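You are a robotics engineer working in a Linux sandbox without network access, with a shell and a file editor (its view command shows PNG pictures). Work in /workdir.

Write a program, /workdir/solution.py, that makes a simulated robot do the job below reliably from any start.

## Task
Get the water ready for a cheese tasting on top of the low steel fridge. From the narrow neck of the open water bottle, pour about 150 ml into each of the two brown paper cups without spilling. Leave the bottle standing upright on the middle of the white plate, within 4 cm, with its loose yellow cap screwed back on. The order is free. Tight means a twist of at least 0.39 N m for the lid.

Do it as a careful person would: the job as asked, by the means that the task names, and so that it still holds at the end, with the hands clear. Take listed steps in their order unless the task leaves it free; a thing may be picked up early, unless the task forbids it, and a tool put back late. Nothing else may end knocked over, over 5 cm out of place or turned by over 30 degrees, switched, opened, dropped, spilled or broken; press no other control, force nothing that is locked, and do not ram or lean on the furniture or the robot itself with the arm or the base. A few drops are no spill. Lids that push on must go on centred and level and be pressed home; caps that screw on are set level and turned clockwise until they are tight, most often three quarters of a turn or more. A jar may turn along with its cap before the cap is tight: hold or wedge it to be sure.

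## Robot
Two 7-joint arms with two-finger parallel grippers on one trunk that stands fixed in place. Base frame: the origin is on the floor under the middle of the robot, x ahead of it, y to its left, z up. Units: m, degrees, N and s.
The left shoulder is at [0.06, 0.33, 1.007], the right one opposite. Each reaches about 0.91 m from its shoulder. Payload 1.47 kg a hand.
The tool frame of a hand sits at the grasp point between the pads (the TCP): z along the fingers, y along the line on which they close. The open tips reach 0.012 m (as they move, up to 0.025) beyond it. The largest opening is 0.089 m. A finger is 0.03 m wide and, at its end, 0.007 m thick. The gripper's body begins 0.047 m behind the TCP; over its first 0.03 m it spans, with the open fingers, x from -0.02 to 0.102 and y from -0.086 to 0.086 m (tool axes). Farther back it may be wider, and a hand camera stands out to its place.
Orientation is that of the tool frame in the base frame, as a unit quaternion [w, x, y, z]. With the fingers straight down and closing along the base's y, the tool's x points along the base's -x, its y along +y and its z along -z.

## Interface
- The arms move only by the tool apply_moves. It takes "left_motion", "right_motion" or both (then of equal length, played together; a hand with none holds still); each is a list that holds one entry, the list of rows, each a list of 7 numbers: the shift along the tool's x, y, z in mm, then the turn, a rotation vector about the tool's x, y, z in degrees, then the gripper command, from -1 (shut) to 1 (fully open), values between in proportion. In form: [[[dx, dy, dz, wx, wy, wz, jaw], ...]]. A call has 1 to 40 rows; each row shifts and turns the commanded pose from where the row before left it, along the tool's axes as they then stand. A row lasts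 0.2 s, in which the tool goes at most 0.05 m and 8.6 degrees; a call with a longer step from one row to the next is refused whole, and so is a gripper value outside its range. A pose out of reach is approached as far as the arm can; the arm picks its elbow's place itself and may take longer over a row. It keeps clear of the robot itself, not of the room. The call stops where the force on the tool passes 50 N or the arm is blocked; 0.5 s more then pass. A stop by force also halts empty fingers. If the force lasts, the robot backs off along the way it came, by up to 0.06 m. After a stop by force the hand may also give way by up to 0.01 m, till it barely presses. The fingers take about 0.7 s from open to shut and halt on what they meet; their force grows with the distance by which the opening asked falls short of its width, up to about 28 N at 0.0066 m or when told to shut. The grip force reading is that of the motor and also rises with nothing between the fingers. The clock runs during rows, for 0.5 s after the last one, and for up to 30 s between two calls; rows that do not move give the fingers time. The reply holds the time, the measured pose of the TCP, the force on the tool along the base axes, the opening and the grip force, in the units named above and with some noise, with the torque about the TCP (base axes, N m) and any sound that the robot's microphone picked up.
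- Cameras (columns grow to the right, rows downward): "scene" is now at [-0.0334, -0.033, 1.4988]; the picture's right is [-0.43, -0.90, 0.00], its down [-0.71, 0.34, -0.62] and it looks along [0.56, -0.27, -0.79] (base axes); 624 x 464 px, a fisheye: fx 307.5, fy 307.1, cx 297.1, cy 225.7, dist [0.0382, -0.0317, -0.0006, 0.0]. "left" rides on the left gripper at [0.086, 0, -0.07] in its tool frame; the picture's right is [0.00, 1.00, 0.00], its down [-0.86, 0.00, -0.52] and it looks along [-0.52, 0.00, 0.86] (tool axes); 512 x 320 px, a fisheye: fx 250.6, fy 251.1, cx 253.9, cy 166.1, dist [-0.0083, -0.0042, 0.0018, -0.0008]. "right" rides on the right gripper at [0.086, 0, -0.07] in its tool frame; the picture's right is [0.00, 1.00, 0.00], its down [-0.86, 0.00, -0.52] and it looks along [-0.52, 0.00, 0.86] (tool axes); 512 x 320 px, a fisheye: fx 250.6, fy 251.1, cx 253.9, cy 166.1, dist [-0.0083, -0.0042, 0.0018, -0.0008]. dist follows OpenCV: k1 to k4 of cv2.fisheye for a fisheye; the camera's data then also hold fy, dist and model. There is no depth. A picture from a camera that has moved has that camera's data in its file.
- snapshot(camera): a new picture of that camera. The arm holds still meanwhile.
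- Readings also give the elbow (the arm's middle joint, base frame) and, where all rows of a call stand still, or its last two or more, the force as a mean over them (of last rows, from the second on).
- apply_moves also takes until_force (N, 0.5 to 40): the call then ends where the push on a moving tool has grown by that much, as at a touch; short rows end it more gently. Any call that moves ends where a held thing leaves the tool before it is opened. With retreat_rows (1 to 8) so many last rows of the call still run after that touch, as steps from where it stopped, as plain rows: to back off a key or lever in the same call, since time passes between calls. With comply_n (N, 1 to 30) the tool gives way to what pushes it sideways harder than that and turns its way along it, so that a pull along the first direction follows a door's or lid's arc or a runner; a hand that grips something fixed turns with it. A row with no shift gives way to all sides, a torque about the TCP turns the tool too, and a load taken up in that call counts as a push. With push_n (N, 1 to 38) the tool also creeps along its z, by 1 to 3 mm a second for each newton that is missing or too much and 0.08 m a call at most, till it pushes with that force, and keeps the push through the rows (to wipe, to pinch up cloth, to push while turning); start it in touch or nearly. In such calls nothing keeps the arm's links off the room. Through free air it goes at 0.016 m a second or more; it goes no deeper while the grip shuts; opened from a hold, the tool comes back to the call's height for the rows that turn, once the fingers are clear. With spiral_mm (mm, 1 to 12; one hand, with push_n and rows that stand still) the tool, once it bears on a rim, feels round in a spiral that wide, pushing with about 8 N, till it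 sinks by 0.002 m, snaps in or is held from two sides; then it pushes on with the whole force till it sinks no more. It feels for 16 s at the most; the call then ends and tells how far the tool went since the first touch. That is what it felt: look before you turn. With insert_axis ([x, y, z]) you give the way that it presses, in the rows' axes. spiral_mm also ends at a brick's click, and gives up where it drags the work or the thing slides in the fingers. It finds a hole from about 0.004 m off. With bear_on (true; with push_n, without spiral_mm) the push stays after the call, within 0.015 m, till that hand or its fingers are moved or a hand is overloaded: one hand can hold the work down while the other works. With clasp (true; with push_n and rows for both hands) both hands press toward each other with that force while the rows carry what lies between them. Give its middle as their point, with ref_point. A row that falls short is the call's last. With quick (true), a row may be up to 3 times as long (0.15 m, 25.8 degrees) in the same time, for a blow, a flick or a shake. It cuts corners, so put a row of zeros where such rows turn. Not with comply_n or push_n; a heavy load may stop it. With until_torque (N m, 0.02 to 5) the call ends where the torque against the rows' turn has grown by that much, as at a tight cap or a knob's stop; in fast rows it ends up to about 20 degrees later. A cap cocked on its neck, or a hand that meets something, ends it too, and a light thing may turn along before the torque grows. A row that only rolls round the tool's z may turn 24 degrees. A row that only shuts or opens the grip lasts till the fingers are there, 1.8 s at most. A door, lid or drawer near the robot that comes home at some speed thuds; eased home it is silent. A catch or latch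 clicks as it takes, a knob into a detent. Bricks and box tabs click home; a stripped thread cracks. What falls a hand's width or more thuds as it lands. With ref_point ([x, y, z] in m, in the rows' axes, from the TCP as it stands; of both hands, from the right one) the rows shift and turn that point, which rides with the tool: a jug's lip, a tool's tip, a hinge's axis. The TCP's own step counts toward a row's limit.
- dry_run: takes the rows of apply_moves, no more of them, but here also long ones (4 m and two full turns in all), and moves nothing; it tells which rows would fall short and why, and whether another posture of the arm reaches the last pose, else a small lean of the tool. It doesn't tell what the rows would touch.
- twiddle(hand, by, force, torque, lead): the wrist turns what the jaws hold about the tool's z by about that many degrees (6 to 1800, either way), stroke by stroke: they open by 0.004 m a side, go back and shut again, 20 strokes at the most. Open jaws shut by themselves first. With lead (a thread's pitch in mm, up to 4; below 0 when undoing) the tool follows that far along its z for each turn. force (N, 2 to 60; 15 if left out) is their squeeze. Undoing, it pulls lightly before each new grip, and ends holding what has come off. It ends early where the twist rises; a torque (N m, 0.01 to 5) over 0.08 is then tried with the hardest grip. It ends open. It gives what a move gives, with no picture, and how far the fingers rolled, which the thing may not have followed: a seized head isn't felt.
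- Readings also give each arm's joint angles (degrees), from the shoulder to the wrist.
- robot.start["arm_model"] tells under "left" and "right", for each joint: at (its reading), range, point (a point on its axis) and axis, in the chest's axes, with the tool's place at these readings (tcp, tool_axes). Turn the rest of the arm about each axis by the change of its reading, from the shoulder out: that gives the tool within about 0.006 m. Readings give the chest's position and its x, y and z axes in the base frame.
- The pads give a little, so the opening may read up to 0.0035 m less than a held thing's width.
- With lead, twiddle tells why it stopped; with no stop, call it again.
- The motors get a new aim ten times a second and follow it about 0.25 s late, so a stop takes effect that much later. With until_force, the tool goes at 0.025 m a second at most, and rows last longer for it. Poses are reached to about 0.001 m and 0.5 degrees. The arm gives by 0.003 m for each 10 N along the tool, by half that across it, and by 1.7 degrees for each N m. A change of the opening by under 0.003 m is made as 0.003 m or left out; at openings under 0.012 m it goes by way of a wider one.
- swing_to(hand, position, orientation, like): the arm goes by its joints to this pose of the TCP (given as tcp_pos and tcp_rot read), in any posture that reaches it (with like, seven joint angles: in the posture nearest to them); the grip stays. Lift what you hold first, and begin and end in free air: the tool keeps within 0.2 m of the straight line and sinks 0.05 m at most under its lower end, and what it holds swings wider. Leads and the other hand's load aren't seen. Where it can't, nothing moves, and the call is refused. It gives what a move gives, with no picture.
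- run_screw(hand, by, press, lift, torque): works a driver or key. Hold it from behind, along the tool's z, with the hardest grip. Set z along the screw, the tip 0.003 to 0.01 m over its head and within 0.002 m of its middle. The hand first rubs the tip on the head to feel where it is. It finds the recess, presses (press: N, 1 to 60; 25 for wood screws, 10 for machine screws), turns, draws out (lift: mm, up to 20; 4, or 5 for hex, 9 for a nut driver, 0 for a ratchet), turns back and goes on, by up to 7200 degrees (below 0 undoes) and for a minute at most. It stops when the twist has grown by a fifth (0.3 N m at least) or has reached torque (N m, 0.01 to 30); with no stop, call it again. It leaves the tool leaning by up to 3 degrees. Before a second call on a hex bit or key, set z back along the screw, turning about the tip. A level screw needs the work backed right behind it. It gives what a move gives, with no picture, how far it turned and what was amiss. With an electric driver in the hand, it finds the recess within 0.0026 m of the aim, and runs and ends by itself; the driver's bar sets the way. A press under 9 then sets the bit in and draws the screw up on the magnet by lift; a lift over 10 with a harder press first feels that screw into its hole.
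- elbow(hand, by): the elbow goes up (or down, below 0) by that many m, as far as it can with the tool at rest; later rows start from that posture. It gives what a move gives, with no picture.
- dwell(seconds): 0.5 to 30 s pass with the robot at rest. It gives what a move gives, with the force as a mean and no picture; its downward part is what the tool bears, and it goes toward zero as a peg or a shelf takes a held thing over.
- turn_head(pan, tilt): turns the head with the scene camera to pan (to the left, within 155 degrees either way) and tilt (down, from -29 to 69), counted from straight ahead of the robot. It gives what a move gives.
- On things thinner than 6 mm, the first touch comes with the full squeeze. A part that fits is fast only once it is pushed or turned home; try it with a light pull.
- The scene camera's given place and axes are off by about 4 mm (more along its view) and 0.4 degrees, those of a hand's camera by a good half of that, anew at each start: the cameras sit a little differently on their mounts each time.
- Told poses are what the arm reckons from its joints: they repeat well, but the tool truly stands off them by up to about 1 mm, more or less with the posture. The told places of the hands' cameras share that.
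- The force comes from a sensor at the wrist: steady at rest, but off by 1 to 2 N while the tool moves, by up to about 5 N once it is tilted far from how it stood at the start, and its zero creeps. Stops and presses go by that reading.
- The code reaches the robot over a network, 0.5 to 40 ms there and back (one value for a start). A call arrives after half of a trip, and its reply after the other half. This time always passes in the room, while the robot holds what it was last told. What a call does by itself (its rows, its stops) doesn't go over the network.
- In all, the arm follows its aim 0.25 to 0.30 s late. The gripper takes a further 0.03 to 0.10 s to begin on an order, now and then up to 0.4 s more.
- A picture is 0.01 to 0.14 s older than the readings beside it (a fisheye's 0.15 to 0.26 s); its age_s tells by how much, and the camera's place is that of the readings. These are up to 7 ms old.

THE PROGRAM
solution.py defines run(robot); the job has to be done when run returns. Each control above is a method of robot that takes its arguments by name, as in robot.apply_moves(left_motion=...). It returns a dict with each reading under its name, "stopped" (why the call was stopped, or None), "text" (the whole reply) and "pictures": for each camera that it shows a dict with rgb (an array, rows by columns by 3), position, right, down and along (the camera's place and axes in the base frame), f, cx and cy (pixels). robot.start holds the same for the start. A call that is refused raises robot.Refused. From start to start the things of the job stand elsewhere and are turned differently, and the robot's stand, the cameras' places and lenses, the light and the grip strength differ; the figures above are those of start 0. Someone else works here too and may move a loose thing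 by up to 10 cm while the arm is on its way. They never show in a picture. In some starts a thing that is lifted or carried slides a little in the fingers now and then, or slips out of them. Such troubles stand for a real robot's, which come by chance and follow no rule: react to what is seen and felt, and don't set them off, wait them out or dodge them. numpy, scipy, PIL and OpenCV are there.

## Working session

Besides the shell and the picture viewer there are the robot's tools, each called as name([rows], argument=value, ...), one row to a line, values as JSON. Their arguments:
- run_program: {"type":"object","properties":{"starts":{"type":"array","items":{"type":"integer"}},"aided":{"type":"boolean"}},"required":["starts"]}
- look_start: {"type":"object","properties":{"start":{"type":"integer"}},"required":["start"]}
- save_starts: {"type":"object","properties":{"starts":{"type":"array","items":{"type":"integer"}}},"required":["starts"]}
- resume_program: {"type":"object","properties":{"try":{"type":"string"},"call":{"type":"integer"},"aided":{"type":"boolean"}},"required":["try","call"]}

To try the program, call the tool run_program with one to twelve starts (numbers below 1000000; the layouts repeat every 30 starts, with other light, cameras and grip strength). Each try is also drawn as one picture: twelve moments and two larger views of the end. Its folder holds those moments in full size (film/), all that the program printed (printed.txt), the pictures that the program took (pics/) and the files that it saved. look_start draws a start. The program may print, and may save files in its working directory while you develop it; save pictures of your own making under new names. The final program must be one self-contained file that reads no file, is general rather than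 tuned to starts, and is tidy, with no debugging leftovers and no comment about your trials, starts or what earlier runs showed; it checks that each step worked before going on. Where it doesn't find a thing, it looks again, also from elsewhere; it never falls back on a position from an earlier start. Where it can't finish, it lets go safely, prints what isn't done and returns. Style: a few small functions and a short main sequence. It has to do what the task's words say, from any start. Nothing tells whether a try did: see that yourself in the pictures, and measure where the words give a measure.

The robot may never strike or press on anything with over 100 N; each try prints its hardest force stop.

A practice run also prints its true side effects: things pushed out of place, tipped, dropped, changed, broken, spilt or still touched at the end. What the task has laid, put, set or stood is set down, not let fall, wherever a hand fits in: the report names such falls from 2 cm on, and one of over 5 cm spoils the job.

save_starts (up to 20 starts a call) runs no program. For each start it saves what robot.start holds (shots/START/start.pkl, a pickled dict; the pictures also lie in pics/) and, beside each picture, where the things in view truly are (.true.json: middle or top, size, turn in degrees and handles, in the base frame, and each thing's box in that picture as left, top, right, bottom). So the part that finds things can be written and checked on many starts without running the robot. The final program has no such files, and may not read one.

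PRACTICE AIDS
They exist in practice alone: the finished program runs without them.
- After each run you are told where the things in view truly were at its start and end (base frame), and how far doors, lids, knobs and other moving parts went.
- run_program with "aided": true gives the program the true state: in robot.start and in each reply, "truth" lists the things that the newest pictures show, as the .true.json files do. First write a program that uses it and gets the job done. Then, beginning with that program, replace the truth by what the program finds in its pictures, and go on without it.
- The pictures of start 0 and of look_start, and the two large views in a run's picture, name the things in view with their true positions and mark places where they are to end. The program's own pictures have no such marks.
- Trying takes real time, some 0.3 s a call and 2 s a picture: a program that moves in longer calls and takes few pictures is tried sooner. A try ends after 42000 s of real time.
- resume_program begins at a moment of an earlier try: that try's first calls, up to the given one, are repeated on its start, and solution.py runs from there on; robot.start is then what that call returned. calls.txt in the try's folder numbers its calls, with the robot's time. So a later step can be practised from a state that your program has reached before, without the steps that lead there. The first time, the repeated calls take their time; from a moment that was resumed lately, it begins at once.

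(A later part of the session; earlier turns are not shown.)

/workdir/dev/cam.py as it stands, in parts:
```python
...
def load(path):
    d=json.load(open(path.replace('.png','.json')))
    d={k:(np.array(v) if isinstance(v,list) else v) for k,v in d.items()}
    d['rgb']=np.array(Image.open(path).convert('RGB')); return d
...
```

View /workdir/view/a.png

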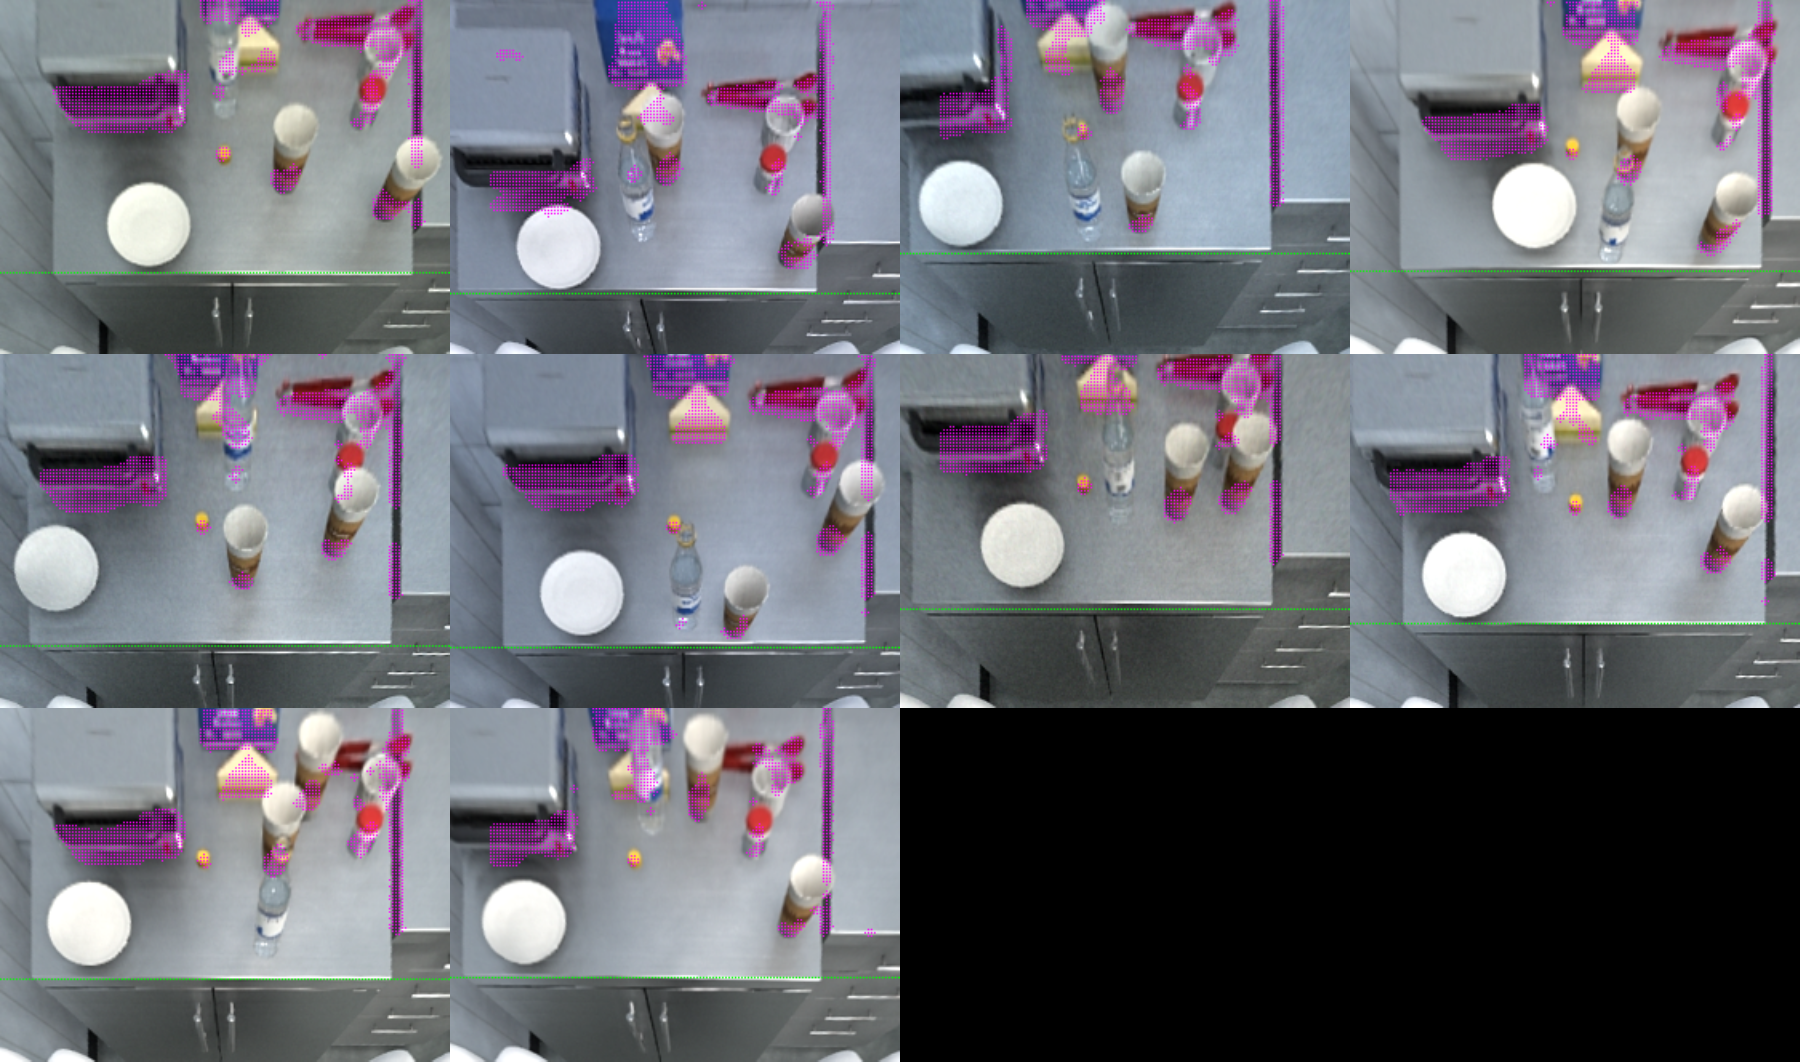

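```bash
cd /workdir && ls && ls dev src runs && cat src/10_base.py && cat src/20_sight.py
```

```text
__pycache__
dev
pics
runs
shots
solution.py
src
start0
view
dev:
cam.py
data.py
e1.py
e2.py
e3.py
e4.py
e5.py
fitlev.py
fitlev2.py
lib0.py
mk.sh
sheet.py
t1.py
tb.py
top.py
tp.py

runs:
003_start1
004_start1
005_start1
006_start1
007_start4
008_start4
009_start30
009_start31
009_start32
009_start35
009_start37
009_start41
009_start42
009_start43
009_start50
009_start51
009_start57
009_start59

src:
10_base.py
20_sight.py
"""Pour two cups of water, screw the cap on the bottle and stand the bottle on the plate."""
import cv2
import numpy as np
from scipy import ndimage
from scipy.spatial.transform import Rotation

# Sizes in metres; heights count from the foot of the thing.
TOP = 0.87
BOTTLE_H, BOTTLE_R, MOUTH_R = 0.213, 0.032, 0.0125
RING_H, RING_R = 0.198, 0.0154
CUP_H, CUP_R = 0.112, 0.045
CAP_H, CAP_R = 0.013, 0.016
PLATE_H, PLATE_R = 0.02, 0.099
CLUTTER_H = 0.11

UP = np.array([0.0, 0.0, 1.0])


class Trouble(Exception):
    """A step that can't be done."""


# ---------------------------------------------------------------- geometry

def turn(vector):
    return Rotation.from_rotvec(vector).as_matrix()


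def turn_between(a, b):
    """The rotation vector that takes the axes a to the axes b."""
    return Rotation.from_matrix(b @ a.T).as_rotvec()


def heading(azimuth):
    return np.array([np.cos(np.radians(azimuth)), np.sin(np.radians(azimuth)), 0.0])


def bearing(vector):
    return np.degrees(np.arctan2(vector[1], vector[0]))


def above(xy, height):
    return np.array([xy[0], xy[1], TOP + height])


def axes(azimuth, pitch):
    """Tool axes: fingers toward the azimuth and pitched down, pads upright, camera uppermost."""
    z = np.cos(np.radians(pitch)) * heading(azimuth) - np.sin(np.radians(pitch)) * UP
    y = heading(azimuth - 90)
    return np.column_stack([np.cross(y, z), y, z])


def grid(centre, reach, step):
    """Points of a square grid round a centre, as rows by columns by 2."""
    offsets = np.arange(-reach, reach + step / 2, step)
    return np.stack(np.meshgrid(centre[0] + offsets, centre[1] + offsets, indexing="ij"), -1)


# ---------------------------------------------------------------- sight

class View:
    """One picture, split into colour cues that can be read at points of the room."""

    def __init__(self, picture):
        self.picture = picture
        self.position = np.array(picture["position"])
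        self.axes = np.array([picture[k] for k in ("right", "down", "along")])
        rgb = cv2.GaussianBlur(picture["rgb"].astype(np.float32), (0, 0), 0.7)
        rgb /= np.median(rgb[rgb.min(2) > 25], axis=0)
        red, green, blue = np.moveaxis(rgb + 0.05, 2, 0)
        warm, ruddy = np.log(red / blue), np.log(red / green)
        lit = (red > 0.3) & (ruddy < 0.85)
        self.light = np.log((red + green + blue) / 3)
        self.cool = -warm
        self.brown = np.clip(warm / 0.3 - 0.8, 0, 1) * np.clip(ruddy / 0.1 - 0.7, 0, 1) * lit
        self.yellow = np.clip((green - blue) / (green + 0.2), 0, 1) * (ruddy < 0.55)

    def pixels(self, points):
        x, y, z = np.moveaxis((points - self.position) @ self.axes.T, -1, 0)
        off = np.hypot(x, y) + 1e-9
        angle = np.arctan2(off, z)
        bent = angle * np.polyval([*self.picture["dist"][::-1], 1], np.minimum(angle, 1.2) ** 2) / off
        return (self.picture["cx"] + self.picture["f"] * bent * x,
                self.picture["cy"] + self.picture["fy"] * bent * y)

    def read(self, cue, points):
        """The cue where the points show; nan outside the picture."""
        u, v = self.pixels(points)
        return ndimage.map_coordinates(cue, [v, u], order=1, cval=np.nan)

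    def circle(self, cue, xy, radius, height, angles):
        """The cue along level circles; the angles count from the side that faces the camera."""
        toward = self.position[:2] - xy
        angle = np.arctan2(toward[..., 1:], toward[..., :1]) + np.radians(angles)
        x, y = xy[..., :1] + radius * np.cos(angle), xy[..., 1:] + radius * np.sin(angle)
        return self.read(cue, np.stack(np.broadcast_arrays(x, y, TOP + height), -1))

    def step(self, cue, xy, radius, height, angles, gap):
        """How much higher the cue is just inside the circles than just outside."""
        return self.circle(cue, xy, radius - gap, height, angles) - self.circle(cue, xy, radius + gap, height, angles)


def mean(values):
    return np.nan_to_num(values).mean(-1)


def around(count):
    return np.arange(count) * 360 / count


def sleeve_score(view, xy):
    front = [-50, -25, 0, 25, 50]
    sleeve = sum(mean(view.circle(view.brown, xy, 0.029 + 0.12 * h, h, front)) for h in (0.03, 0.055, 0.08)) / 3
    return sleeve * (1 - mean(view.circle(view.brown, xy, 0.03, CUP_H, around(6))))


def rim_score(view, xy):
    return mean(np.minimum(np.abs(view.step(view.light, xy, CUP_R, CUP_H, around(48), 0.002)), 0.2)) / 0.2


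def cup_score(view, xy):
    pale = mean(np.clip(view.step(view.light, xy, CUP_R, CUP_H, around(12), 0.006), -0.1, 0.2)) / 0.2
    return sleeve_score(view, xy) + 0.5 * pale


def ring_score(view, xy):
    ring, outside, inside = (-view.circle(view.cool, xy, r, RING_H, around(12)) for r in (0.0145, 0.025, 0.004))
    return mean(np.clip(ring - np.maximum(outside, 0.5 * (inside + outside)), -0.1, 0.25)) / 0.25


def bottle_score(view, xy):
    label, band = (view.circle(view.cool, xy, BOTTLE_R, h, [-50, -25, 0, 25, 50]) for h in (0.098, 0.068))
    return ring_score(view, xy) + 0.4 * mean(np.clip((band - 2 * np.abs(label)) / 0.4, -0.5, 1))


def cap_score(view, xy):
    inside, outside = (view.circle(view.yellow, xy, r, CAP_H - 0.004, around(10)) for r in (0.011, 0.025))
    return mean(np.minimum(inside, 0.6) - 1.5 * outside) / 0.6


def plate_score(view, xy):
    return mean(np.clip(view.step(view.light, xy, PLATE_R, PLATE_H, around(24), 0.007), -0.1, 0.2)) / 0.2


def peak(views, score, points, apart_from=()):
    """The point with the best mean score over the views, and that score."""
    total = sum(score(view, points) for view in views) / len(views)
    for other in apart_from:
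        total[np.linalg.norm(points - other, axis=-1) < 2 * CUP_R] = 0
    best = np.unravel_index(total.argmax(), total.shape)
    return points[best], total[best]


def front_edge(views):
    """How far ahead the fridge top begins: where its steel meets the darker front."""
    x, y = np.meshgrid(np.arange(0.25, 0.6, 0.004), np.arange(-0.25, 0.35, 0.01), indexing="ij")
    points = np.dstack([x, y, np.full(x.shape, TOP)])
    rise = sum(np.nan_to_num(view.read(view.light, points + [0.012, 0, 0]) - view.read(view.light, points - [0.012, 0, 0]))
               for view in views)
    return x[np.median(rise, 1).argmax(), 0]


def clutter_points(views, front):
    """Places on the top where most views show something other than plain steel."""
    xy = grid((front + 0.5, 0.0), 0.48, 0.008)
    points = np.dstack([xy, np.full(xy.shape[:2], TOP)])
    votes = []
    for view in views:
        edges = ndimage.gaussian_gradient_magnitude(view.light, 1.0)
        busy = (edges > 0.05) | (view.light < -0.7) | (np.abs(view.cool) > 0.25)
        votes.append(view.read(ndimage.binary_closing(busy, iterations=3).astype(float), points))
    votes = np.array(votes)
    return xy[ndimage.binary_opening(np.nansum(votes, 0) >= 0.75 * np.isfinite(votes).sum(0).clip(2))]
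```

```bash
cd /workdir && cat dev/lib0.py && cat dev/e4.py && cat dev/e5.py && cat dev/data.py && cat dev/cam.py
```

```text
import numpy as np, time, pickle
from scipy.spatial.transform import Rotation as Rot

def unit(v):
    v=np.asarray(v,float); return v/np.linalg.norm(v)
def rotv(v): return Rot.from_rotvec(v).as_matrix()
def quat2mat(q): return Rot.from_quat([q[1],q[2],q[3],q[0]]).as_matrix()
def mat2quat(R):
    x,y,z,w=Rot.from_matrix(R).as_quat(); return [float(w),float(x),float(y),float(z)]
def side_R(az,pitch=0.):
    az,pitch=np.radians([az,pitch])
    z=np.array([np.cos(az)*np.cos(pitch),np.sin(az)*np.cos(pitch),-np.sin(pitch)])
    y=np.array([np.sin(az),-np.cos(az),0.])
    return np.column_stack([np.cross(y,z),y,z])

class Arm:
    def __init__(s,start,side):
        m=start['arm_model'][side]
        C=np.array(start['chest axes']).T; c=np.array(start['chest position'])
        s.at=np.radians(m['at']); s.lim=np.radians(m['range'])
        s.pt=np.array(m['point'])@C.T+c; s.ax=np.array(m['axis'])@C.T
        s.ax/=np.linalg.norm(s.ax,axis=1)[:,None]
        s.tcp=C@np.array(m['tcp'])+c; s.R=Rot.from_matrix(C@np.array(m['tool_axes']).T).as_matrix()
    def fk(s,q):
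        R=np.eye(3); t=np.zeros(3); P=[];A=[]
        for i in range(7):
            P.append(R@s.pt[i]+t); A.append(R@s.ax[i])
            r=rotv(s.ax[i]*(q[i]-s.at[i]))
            t=t+R@(s.pt[i]-r@s.pt[i]); R=R@r
        return R@s.tcp+t,R@s.R,np.array(P),np.array(A)
    def ik(s,p,R,q,n=60,margin=0.08):
        q=q.copy()
        for _ in range(n):
            pp,RR,P,A=s.fk(q)
            e=np.r_[p-pp,0.25*Rot.from_matrix(R@RR.T).as_rotvec()]
            if np.linalg.norm(e)<3e-4: return q,True
            J=np.vstack([np.cross(A,pp-P).T,0.25*A.T])
            dq=J.T@np.linalg.solve(J@J.T+1e-4*np.eye(6),e)
            dq*=min(1,0.3/np.abs(dq).max())
            q=np.clip(q+dq,s.lim[:,0]+margin,s.lim[:,1]-margin)
        return q,False

class Bot:
    def __init__(s,robot):
        s.r=robot; s.last=robot.start
        s.jaw={'left':1.,'right':1.}
        s.cmd={h:s.pose(h) for h in ('left','right')}
    def pose(s,h): return np.array(s.last[h+'_tcp_pos']),quat2mat(s.last[h+'_tcp_rot'])
    def q(s,h): return np.array(s.last[h+'_joint angles'])
    def call(s,name,**kw):
        t=time.time(); c=s.last['clock']; r=getattr(s.r,name)(**kw); s.last={**s.last,**r}
        for n in set(t['name'] for t in r.get('truth',[])): KNOWN[n]=[t for t in r['truth'] if t['name']==n]
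        open('timing.txt','a').write(f"{name} {s.last['clock']:.1f} sim {s.last['clock']-c:.1f} real {time.time()-t:.1f}\n"); return s.last
    def rows(s,h,poses,jaw=None,step=0.03,turn=6.,ease=True):
        p,R=s.pose(h); out=[]
        j=s.jaw[h] if jaw is None else jaw
        for (p1,R1) in poses:
            w=Rot.from_matrix(R1@R.T).as_rotvec()
            n=int(np.ceil(max(np.linalg.norm(p1-p)/step,np.degrees(np.linalg.norm(w))/turn,1e-6)))
            p0,R0=p,R
            for k in range(1,n+1):
                pk=p0+(p1-p0)*k/n; Rk=rotv(w*k/n)@R0
                out.append([*(1000*R.T@(pk-p)),*np.degrees(Rot.from_matrix(R.T@Rk).as_rotvec()),j]); p,R=pk,Rk
        s.jaw[h]=j
        return [[float(x) for x in r] for r in out]
    def move(s,h,poses,jaw=None,step=0.03,turn=6.,**kw):
        rows=s.rows(h,poses,jaw,step,turn)
        for i in range(0,len(rows),40):
            r=s.call('apply_moves',**{h+'_motion':[rows[i:i+40]]},**kw)
            if r['stopped']: print('STOPPED',r['stopped']); break
        p,R=s.pose(h); e=np.linalg.norm(p-poses[-1][0]); a=np.degrees(Rot.from_matrix(R@poses[-1][1].T).magnitude())
        if e>0.003 or a>1.5: print('short by',round(e,4),round(a,1))
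        return r
    def grip(s,h,j,n=1):
        s.jaw[h]=j
        return s.call('apply_moves',**{h+'_motion':[[[0,0,0,0,0,0,j]]*n]})
    def snap(s,c):
        return s.call('snapshot',camera=c)['pictures'][c]
    def swing(s,h,p,R,like=None):
        kw={} if like is None else {'like':[float(x) for x in like]}
        return s.call('swing_to',hand=h,position=[float(x) for x in p],orientation=mat2quat(R),**kw)

EZ=np.array([0.,0.,1.])
KNOWN={}
def truth(r,name): return [t for t in r['truth'] if t['name']==name] or KNOWN.get(name)
def look_R(cam_dir,up=EZ):
    """tool axes whose camera looks along cam_dir"""
    a=unit(cam_dir); right=unit(np.cross(a,up)); down=np.cross(a,right)
    C=np.column_stack([right,down,a]); T=np.array([[0,1,0],[-0.857,0,-0.516],[-0.516,0,0.857]]).T
    return Rot.from_matrix(C@T.T).as_matrix()
def look_pose(cam,target,up=EZ):
    R=look_R(np.array(target)-cam,up); return np.array(cam)-R@[0.086,0,-0.07],R
def pour_pose(cup,psi,az,theta,pitch,hg,clear=0.03,back=0.015):
    d=np.array([np.cos(np.radians(psi)),np.sin(np.radians(psi)),0]); th=np.radians(theta)
    R=rotv(np.cross(EZ,d)*th)@side_R(az,pitch)
    a=np.cos(th)*EZ+np.sin(th)*d; n=np.cos(th)*d-np.sin(th)*EZ
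    drop=0.213*np.cos(th)+0.02*np.sin(th)
    z=max(0.982+clear,0.935+drop+0.07*np.clip((70-theta)/30,0,1))
    lip=np.array([cup[0],cup[1],z])-back*d
    return lip-0.0125*n-(0.213-hg)*a,R
def weigh(B,h,n=5):
    F=np.array([B.call('dwell',seconds=0.5)[h+'_contact_force']+B.last[h+'_moment'] for _ in range(n)])
    return F.mean(0).round(3),F[:,2].std().round(3)
def jiggle(B,h,n,still=3):
    out=[]
    for k in range(n):
        j=B.jaw[h]; s=2.0 if k%2==0 else -2.0
        r=B.call('apply_moves',**{h+'_motion':[[[s,0,0,0,0,0,j]]+[[0,0,0,0,0,0,j]]*still]})
        out.append(r[h+'_contact_force'][2])
    return np.array(out)

def extra(r):
    return [l for l in r['text'].split('\n') if not l.startswith(('left_','right_','chest','head','clock'))]
def st(B,h):
    r=B.last; return (r['clock'],r[h+'_tcp_pos'],r[h+'_contact_force'],r[h+'_moment'],r[h+'_grip_width'],r[h+'_finger_force'],r[h+'_joint angles'],r['stopped'],extra(r))
def run(robot):
    np.set_printoptions(precision=3,suppress=True,linewidth=200)
    B=Bot(robot); J=lambda w:w/0.0445-1
    AR=Arm(robot.start,'right'); AL=Arm(robot.start,'left')
    b=np.array(truth(robot.start,'water bottle')[0]['centre']); plate=np.array(truth(robot.start,'tasting plate')[0]['centre'])
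    B.call('turn_head',pan=0,tilt=45)
    for h,A,sg in (('left',AL,1),('right',AR,-1)):
        for k,y in enumerate((0.14,0.20,0.26,0.32)):
            p=np.array([0.45,sg*y,1.25]); R=side_R(-sg*15,30)
            if k==0:
                q,ok=A.ik(p,R,np.radians([20,-10,0,100,0,0,0])); B.swing(h,p,R,np.degrees(q)); print(ok,B.q(h))
            else: B.move(h,[(p,R)])
            B.snap(h)
    B.snap('scene'); print(B.q('left'),B.q('right'),B.last['left_elbow'])
    cap=np.array(truth(B.last,'lid')[0]['centre']); print(cap)
    d=robot.dry_run(right_motion=[[[0,0,500,0,0,0,1]]]); print({k:v for k,v in d.items() if k not in('truth',)})
    d=robot.dry_run(right_motion=[[[0,0,50,0,0,0,1]]]); print({k:v for k,v in d.items() if k not in('truth',)})
    R=side_R(20,5); g=np.array([b[0],b[1],0.87+0.118])-0.004*R[:,2]
    B.move('right',[(g-0.04*R[:,2]+[0,0,0.13],R)]); B.snap('right')
    B.move('right',[(g-0.02*R[:,2]+[0,0,0.03],R)]); B.snap('right')
    B.move('right',[(g,R)],step=0.015); B.grip('right',J(0.05)); print(st(B,'right')); B.snap('right')
    Rl=side_R(-60,90)
    pc=np.array([cap[0],cap[1],0.8975])
    B.move('left',[(np.array([0.6,0.2,1.15]),Rl),(pc+[0,0,0.12],Rl)],jaw=J(0.052),step=0.04,turn=8); B.snap('left')
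    B.move('left',[(pc+[0,0,0.03],Rl)]); B.snap('left')
    B.move('left',[(pc,Rl)],step=0.01,until_force=5); print(st(B,'left'))
    B.grip('left',J(0.027)); print(st(B,'left')); B.snap('left')
    B.move('left',[(pc+[0,0,0.25],Rl)]); B.snap('left'); print(truth(B.last,'lid'),st(B,'left'))
    b=np.array(truth(B.last,'water bottle')[0]['centre']); print(b)
    top=np.array([b[0],b[1],1.083+0.0275]); Rl=side_R(20,90)
    B.move('left',[(top+[0,0,0.04],Rl)]); B.snap('left'); print(st(B,'left'))
    B.move('left',[(top+[0,0,0.008],Rl)],step=0.01); B.snap('left'); B.snap('right'); B.snap('scene'); print(st(B,'left'),truth(B.last,'lid'),truth(B.last,'water bottle'))
    B.move('left',[(top-[0,0,0.016],Rl)],step=0.002,until_force=4); print('SET',st(B,'left')); B.snap('right'); print(truth(B.last,'lid'))
    B.call('twiddle',hand='left',by=720,force=15,torque=0.5,lead=3); print('TW',st(B,'left'),st(B,'right')); B.snap('right'); B.snap('scene'); print(truth(B.last,'lid'),truth(B.last,'water bottle'))
def run(robot):
    B=Bot(robot); pics=[]
    P=lambda sg,y:(np.array([0.40,sg*y,1.27]),side_R(-sg*20,35))
    B.call('turn_head',pan=0,tilt=45)
    for h,sg in (('left',1),('right',-1)):
        B.swing(h,*P(sg,0.31),[20,-30,0,120,0,30,0])
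    for k,y in enumerate((0.31,0.22,0.13)):
        if k:
            L=B.rows('left',[P(1,y)],step=0.031); R=B.rows('right',[P(-1,y)],step=0.031); z=[[0,0,0,0,0,0,1]]
            n=max(len(L),len(R))+1
            B.call('apply_moves',left_motion=[L+z*(n-len(L))],right_motion=[R+z*(n-len(R))])
        else: B.call('dwell',seconds=0.5); pics.append(B.snap('scene'))
        pics+= [B.snap('left'),B.snap('right')]
    pickle.dump((pics,{k:v for k,v in B.last.items() if k!='pictures'}),open('survey.pkl','wb'))
import pickle,json,glob,re,time,sys
from PIL import Image
def src(*names):
    return ''.join(open(f).read() for n in names for f in glob.glob(f'/workdir/src/{n}*.py'))
def truth_of(s):
    out={}
    for c in ['scene','left','right']:
        for t in json.load(open(f'/workdir/shots/{s%30}/pics/000_{c}.true.json'))['things']:
            out.setdefault(t['name'],set()).add(tuple(t['centre'][:2]))
    return {k:sorted(v) for k,v in out.items()}
def surveys():
    for f in sorted(glob.glob('/workdir/runs/*/survey.pkl')):
        yield int(re.search(r'start(\d+)',f).group(1)),pickle.load(open(f,'rb'))[0]
def starts():
    for s in range(30):
        d=pickle.load(open(f'/workdir/shots/{s}/start.pkl','rb')); yield s,[d['pictures'][c] for c in ('scene','left','right')]
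import numpy as np, json, cv2
from PIL import Image
def load(path):
    d=json.load(open(path.replace('.png','.json')))
    d={k:(np.array(v) if isinstance(v,list) else v) for k,v in d.items()}
    d['rgb']=np.array(Image.open(path).convert('RGB')); return d
def project(pic,P):
    d=np.asarray(P,float)-pic['position']
    x,y,z=d@pic['right'],d@pic['down'],d@pic['along']
    r=np.hypot(x,y)+1e-12; th=np.arctan2(r,z); k=pic['dist']; t2=th*th
    td=th*(1+t2*(k[0]+t2*(k[1]+t2*(k[2]+t2*k[3]))))
    return np.stack([pic['cx']+pic['f']*td*x/r,pic['cy']+pic['fy']*td*y/r],-1)
def rays(pic,uv):
    uv=np.asarray(uv,float)
    x=(uv[...,0]-pic['cx'])/pic['f']; y=(uv[...,1]-pic['cy'])/pic['fy']
    td=np.hypot(x,y)+1e-12; th=td.copy(); k=pic['dist']
    for _ in range(8):
        t2=th*th; th=td/(1+t2*(k[0]+t2*(k[1]+t2*(k[2]+t2*k[3]))))
    s=np.sin(th)/td
    return (x*s)[...,None]*pic['right']+(y*s)[...,None]*pic['down']+np.cos(th)[...,None]*pic['along']
def sample(pic,P):
    uv=project(pic,P).astype(np.float32)
    return cv2.remap(pic['rgb'],uv[...,0],uv[...,1],cv2.INTER_CUBIC)
def section(pic,c,zr=(0.86,1.1),hw=0.055,res=0.00025):
    """picture resampled on the upright plane through c that faces the camera"""
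    d=np.array(c)-pic['position'][:2]; d/=np.linalg.norm(d); t=np.array([d[1],-d[0]])
    s=np.arange(-hw,hw,res); z=np.arange(zr[1],zr[0],-res)
    S,Z=np.meshgrid(s,z); P=np.stack([c[0]+S*t[0],c[1]+S*t[1],Z],-1)
    im=sample(pic,P).copy()
    for zz in np.arange(0.87,zr[1],0.01):
        r=int((zr[1]-zz)/res); cv2.line(im,(0,r),(30,r),(255,0,0),1); cv2.line(im,(im.shape[1]-30,r),(im.shape[1],r),(255,0,0),1); cv2.putText(im,'%d'%round((zz-0.87)*1000),(0,r-2),0,0.4,(255,255,0))
    for ss in np.arange(-0.05,0.051,0.01):
        cc=int((ss+hw)/res); im[::8,min(cc,im.shape[1]-1)]=(255,0,0)
    return im
```

View /workdir/start0/pics/000_scene.png

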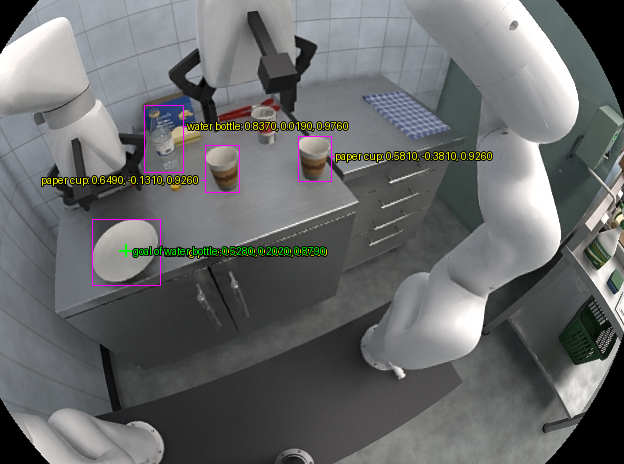

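```bash
cd /workdir && cat dev/e3.py && cat dev/tp.py && cat dev/sheet.py && cat dev/mk.sh && cat dev/fitlev2.py && python -c "
import json
for t in json.load(open('shots/0/pics/000_scene.true.json'))['things']: print(t)
"; nproc
```

```text
def run(robot):
    np.set_printoptions(precision=3,suppress=True,linewidth=200)
    B=Bot(robot); t00=time.time()
    AR=Arm(robot.start,'right'); AL=Arm(robot.start,'left')
    b=np.array(truth(robot.start,'water bottle')[0]['centre']); cup=np.array(truth(robot.start,'paper cup')[0]['centre'])
    hg=0.118
    g=np.array([b[0],b[1],0.87+hg]); R=side_R(30,10)
    pl,Rl=look_pose([0.66,0.19,1.27],[cup[0],cup[1],0.95])
    q,ok=AL.ik(pl,Rl,np.radians([20,0,0,100,0,30,0])); print(ok,np.degrees(q))
    p=g-0.12*R[:,2]+[0,0,0.12]
    q2,ok=AR.ik(p,R,np.radians([40,0,0,130,0,-60,0]))
    r=B.swing('right',p,R,np.degrees(q2))
    r=B.move('right',[(g-0.12*R[:,2],R)],step=0.02); B.call('dwell',seconds=0.5); B.snap('right')
    r=B.move('right',[(g,R)],step=0.02)
    w=jiggle(B,'right',12); print('empty',w.mean().round(3),w)
    r=B.grip('right',0.05/0.0445-1); print(r['right_grip_width'],r['right_finger_force'])
    r=B.move('right',[(g+[0,0,0.15],R)],step=0.02)
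    for k in range(6):
        w=jiggle(B,'right',1); print(w,[B.call('dwell',seconds=0.5)['right_contact_force'][2] for _ in range(4)])
    print(B.last['text'])
    P=lambda t:pour_pose(cup,60,30,t,10,hg,clear=0.02)
    t0=0
    def to(t,turn=5):
        nonlocal t0
        ts=np.linspace(t0,t,max(2,int(abs(t-t0)/4)+1))[1:]; t0=t
        return B.move('right',[P(x) for x in ts],step=0.03,turn=turn)
    r=B.move('right',[P(0)])
    for t in [0,81,84,86,88,90,92]:
        if t:
            to(72); to(t,2); c0=B.last['clock']; p,Rr=B.pose('right'); a=Rr@R.T@EZ
            print('tilt',t,round(np.degrees(np.arccos(a[2])),2),truth(B.last,'water bottle')[0]['tilt'],[B.last['right_contact_force'][2]]+[B.call('dwell',seconds=0.5)['right_contact_force'][2] for _ in range(12)],round(B.last['clock']-c0,1))
            B.snap('right')
            to(72,3)
        to(55); B.call('dwell',seconds=1); B.snap('right')
        to(0); w=jiggle(B,'right',12); print('   up',B.last['clock'],w.mean().round(3),w.std().round(3)); B.snap('right')
    r=B.move('right',[(g+[0,0,0.15],R)],step=0.02)
    r=B.move('right',[(g,R)],step=0.02)
    r=B.grip('right',1)
    w=jiggle(B,'right',12); print('empty',w.mean().round(3),w)
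    r=B.move('right',[(g-0.12*R[:,2],R)]); B.call('dwell',seconds=0.5); B.snap('right')
    r=B.move('right',[(g-0.12*R[:,2]+[0,-0.15,0.15],R)])
    r=B.swing('left',pl,Rl,np.degrees(q));B.call('dwell',seconds=0.5); B.snap('left')
    print('real',time.time()-t00)
import sys; sys.path.insert(0,'dev')
from data import *
exec(src('10','20'))
np.set_printoptions(precision=3,suppress=True,linewidth=200)
def err(p,ts): return round(1000*min(np.linalg.norm(p-t) for t in ts))
for s,pics in (surveys() if sys.argv[1]=='s' else starts()):
    t0=time.time(); V=[View(p) for p in pics]; T=truth_of(s); t1=time.time()
    G=lambda st:grid((0.66,0.02),0.56,st)[int(0.2/st):-int(0.2/st)]
    out=[]
    c1,s1=peak(V,cup_score,G(0.01)); c2,s2=peak(V,cup_score,G(0.01),[c1]); c3,s3=peak(V,cup_score,G(0.01),[c1,c2])
    r1,q1=peak(V[1:],rim_score,grid(c1,0.03,0.002)); r2,q2=peak(V[1:],rim_score,grid(c2,0.03,0.002))
    out.append(f"cups {err(c1,T['paper cup'])},{err(c2,T['paper cup'])} ({s1:.2f} {s2:.2f} | {s3:.2f}) rim {err(r1,T['paper cup'])},{err(r2,T['paper cup'])} ({q1:.2f} {q2:.2f})")
    for name,sc,st in (('water bottle',bottle_score,0.005),('tasting plate',plate_score,0.008),('lid',cap_score,0.006)):
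        p,a=peak(V,sc,G(st)); _,b=peak(V,sc,G(st),[p])
        out.append(f"{name[-6:]} {err(p,T[name]) if name in T else p} ({a:.2f}|{b:.2f})")
    print(s,'  '.join(out),round(t1-t0,1),round(time.time()-t1,1))
import sys
from PIL import Image, ImageDraw
# sheet.py out cols scale files...
out,cols,sc=sys.argv[1],int(sys.argv[2]),float(sys.argv[3]); fs=sys.argv[4:]
ims=[Image.open(f).convert('RGB') for f in fs]
ims=[i.resize((int(i.width*sc),int(i.height*sc)),Image.BICUBIC) for i in ims]
w=max(i.width for i in ims); h=max(i.height for i in ims)
S=Image.new('RGB',(w*cols,h*((len(ims)+cols-1)//cols)))
for k,(i,f) in enumerate(zip(ims,fs)):
    ImageDraw.Draw(i).text((3,3),f.split('/')[-1],fill=(255,255,0)); S.paste(i,(w*(k%cols),h*(k//cols)))
S.save(out)
#!/bin/bash
# usage: mk.sh file1 file2 ... -> solution.py
cat "$@" > /workdir/solution.py
python3 -m py_compile /workdir/solution.py
exec(open('dev/fitlev.py').read().split('rows=[]')[0])
from lib0 import side_R
def yellow(pic):
    f=pic['rgb'].astype(float)+3; return np.clip((np.minimum(f[...,0],f[...,1]*1.15)-f[...,2])/f.max(2),0,1)
rows=[]
for f in ['083','122','160','197','233','269','305']:
    pic=load(P+f+'_right.png'); ch,L=feat(pic); Y=gaussian_filter(yellow(pic),0.7)
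    R=side_R(30,10); tcp=pic['position']-R@[0.086,0,-0.07]
    def ring(x):
        c=tcp+np.array(x[:3])/1000; d=pic['position']-c; m=(C@d)>0.0156
        X=c+C[m]*0.0156; e=np.array([0,0,1.])
        return -(at(Y,pic,X+e*0.0018)+at(Y,pic,X-e*0.0018)-at(Y,pic,X+e*0.003)-at(Y,pic,X-e*0.003)).mean()
    ys,xs=np.nonzero(Y[30:110,180:340]>0.35); r=rays(pic,np.stack([xs+180,ys+30],1))
    az=np.arctan2(r[:,1],r[:,0]); lo,hi=np.percentile(az,[0.3,99.7]); D=0.0156/np.sin((hi-lo)/2); m=(hi+lo)/2
    mid=np.abs(az-m)<0.05; el=np.median(r[mid,2]/np.hypot(r[mid,0],r[mid,1]))
    c=pic['position']+[D*np.cos(m),D*np.sin(m),el*(D-0.0156)]
    base=c-[0,0,0.197]
    res=[]
    for z in np.arange(0.02,0.15,0.0005):
        for r in [0.030,0.0305,0.031,0.0315]:
            cc=base+[0,0,z]; far=(C@np.array([np.cos(m),np.sin(m),0]))>-0.2
            res.append((np.clip(step(pic,ch,cc,r),-.15,.15)[far].mean(),z,r))
    print(f,(c-tcp)*1000,round(D,4),[np.round(max(x for x in res if x[2]==r),4) for r in [0.030,0.0305,0.031,0.0315]])
    hs=np.arange(0.15,0.0,-0.0005); Cc=np.stack([np.cos(m+A-np.pi),np.sin(m+A-np.pi),0*A],1); X=base+Cc[None]*0.031+hs[:,None,None]*[0,0,1]
    rows.append(cv2.resize(sample(pic,X),None,fx=2,fy=2))
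Image.fromarray(np.hstack(rows)).save('view/a.png')
{'name': 'water bottle', 'centre': [0.837, 0.019, 0.976], 'size': [0.064, 0.064, 0.213], 'yaw': 166.0, 'tilt': 0, 'foot_top_z': [0.87, 1.083], 'box': [144, 105, 183, 172]}
{'name': 'paper cup', 'centre': [0.649, -0.131, 0.926], 'size': [0.09, 0.088, 0.112], 'yaw': 106.0, 'tilt': 0, 'foot_top_z': [0.87, 0.982], 'box': [205, 145, 239, 192]}
{'name': 'paper cup', 'centre': [0.581, -0.381, 0.926], 'size': [0.09, 0.088, 0.112], 'yaw': 124.0, 'tilt': 0, 'foot_top_z': [0.87, 0.982], 'box': [298, 136, 331, 181]}
{'name': 'tasting plate', 'centre': [0.528, 0.202, 0.88], 'size': [0.2, 0.197, 0.02], 'yaw': 163.0, 'tilt': 0, 'foot_top_z': [0.87, 0.89], 'box': [92, 219, 160, 285]}
2
```

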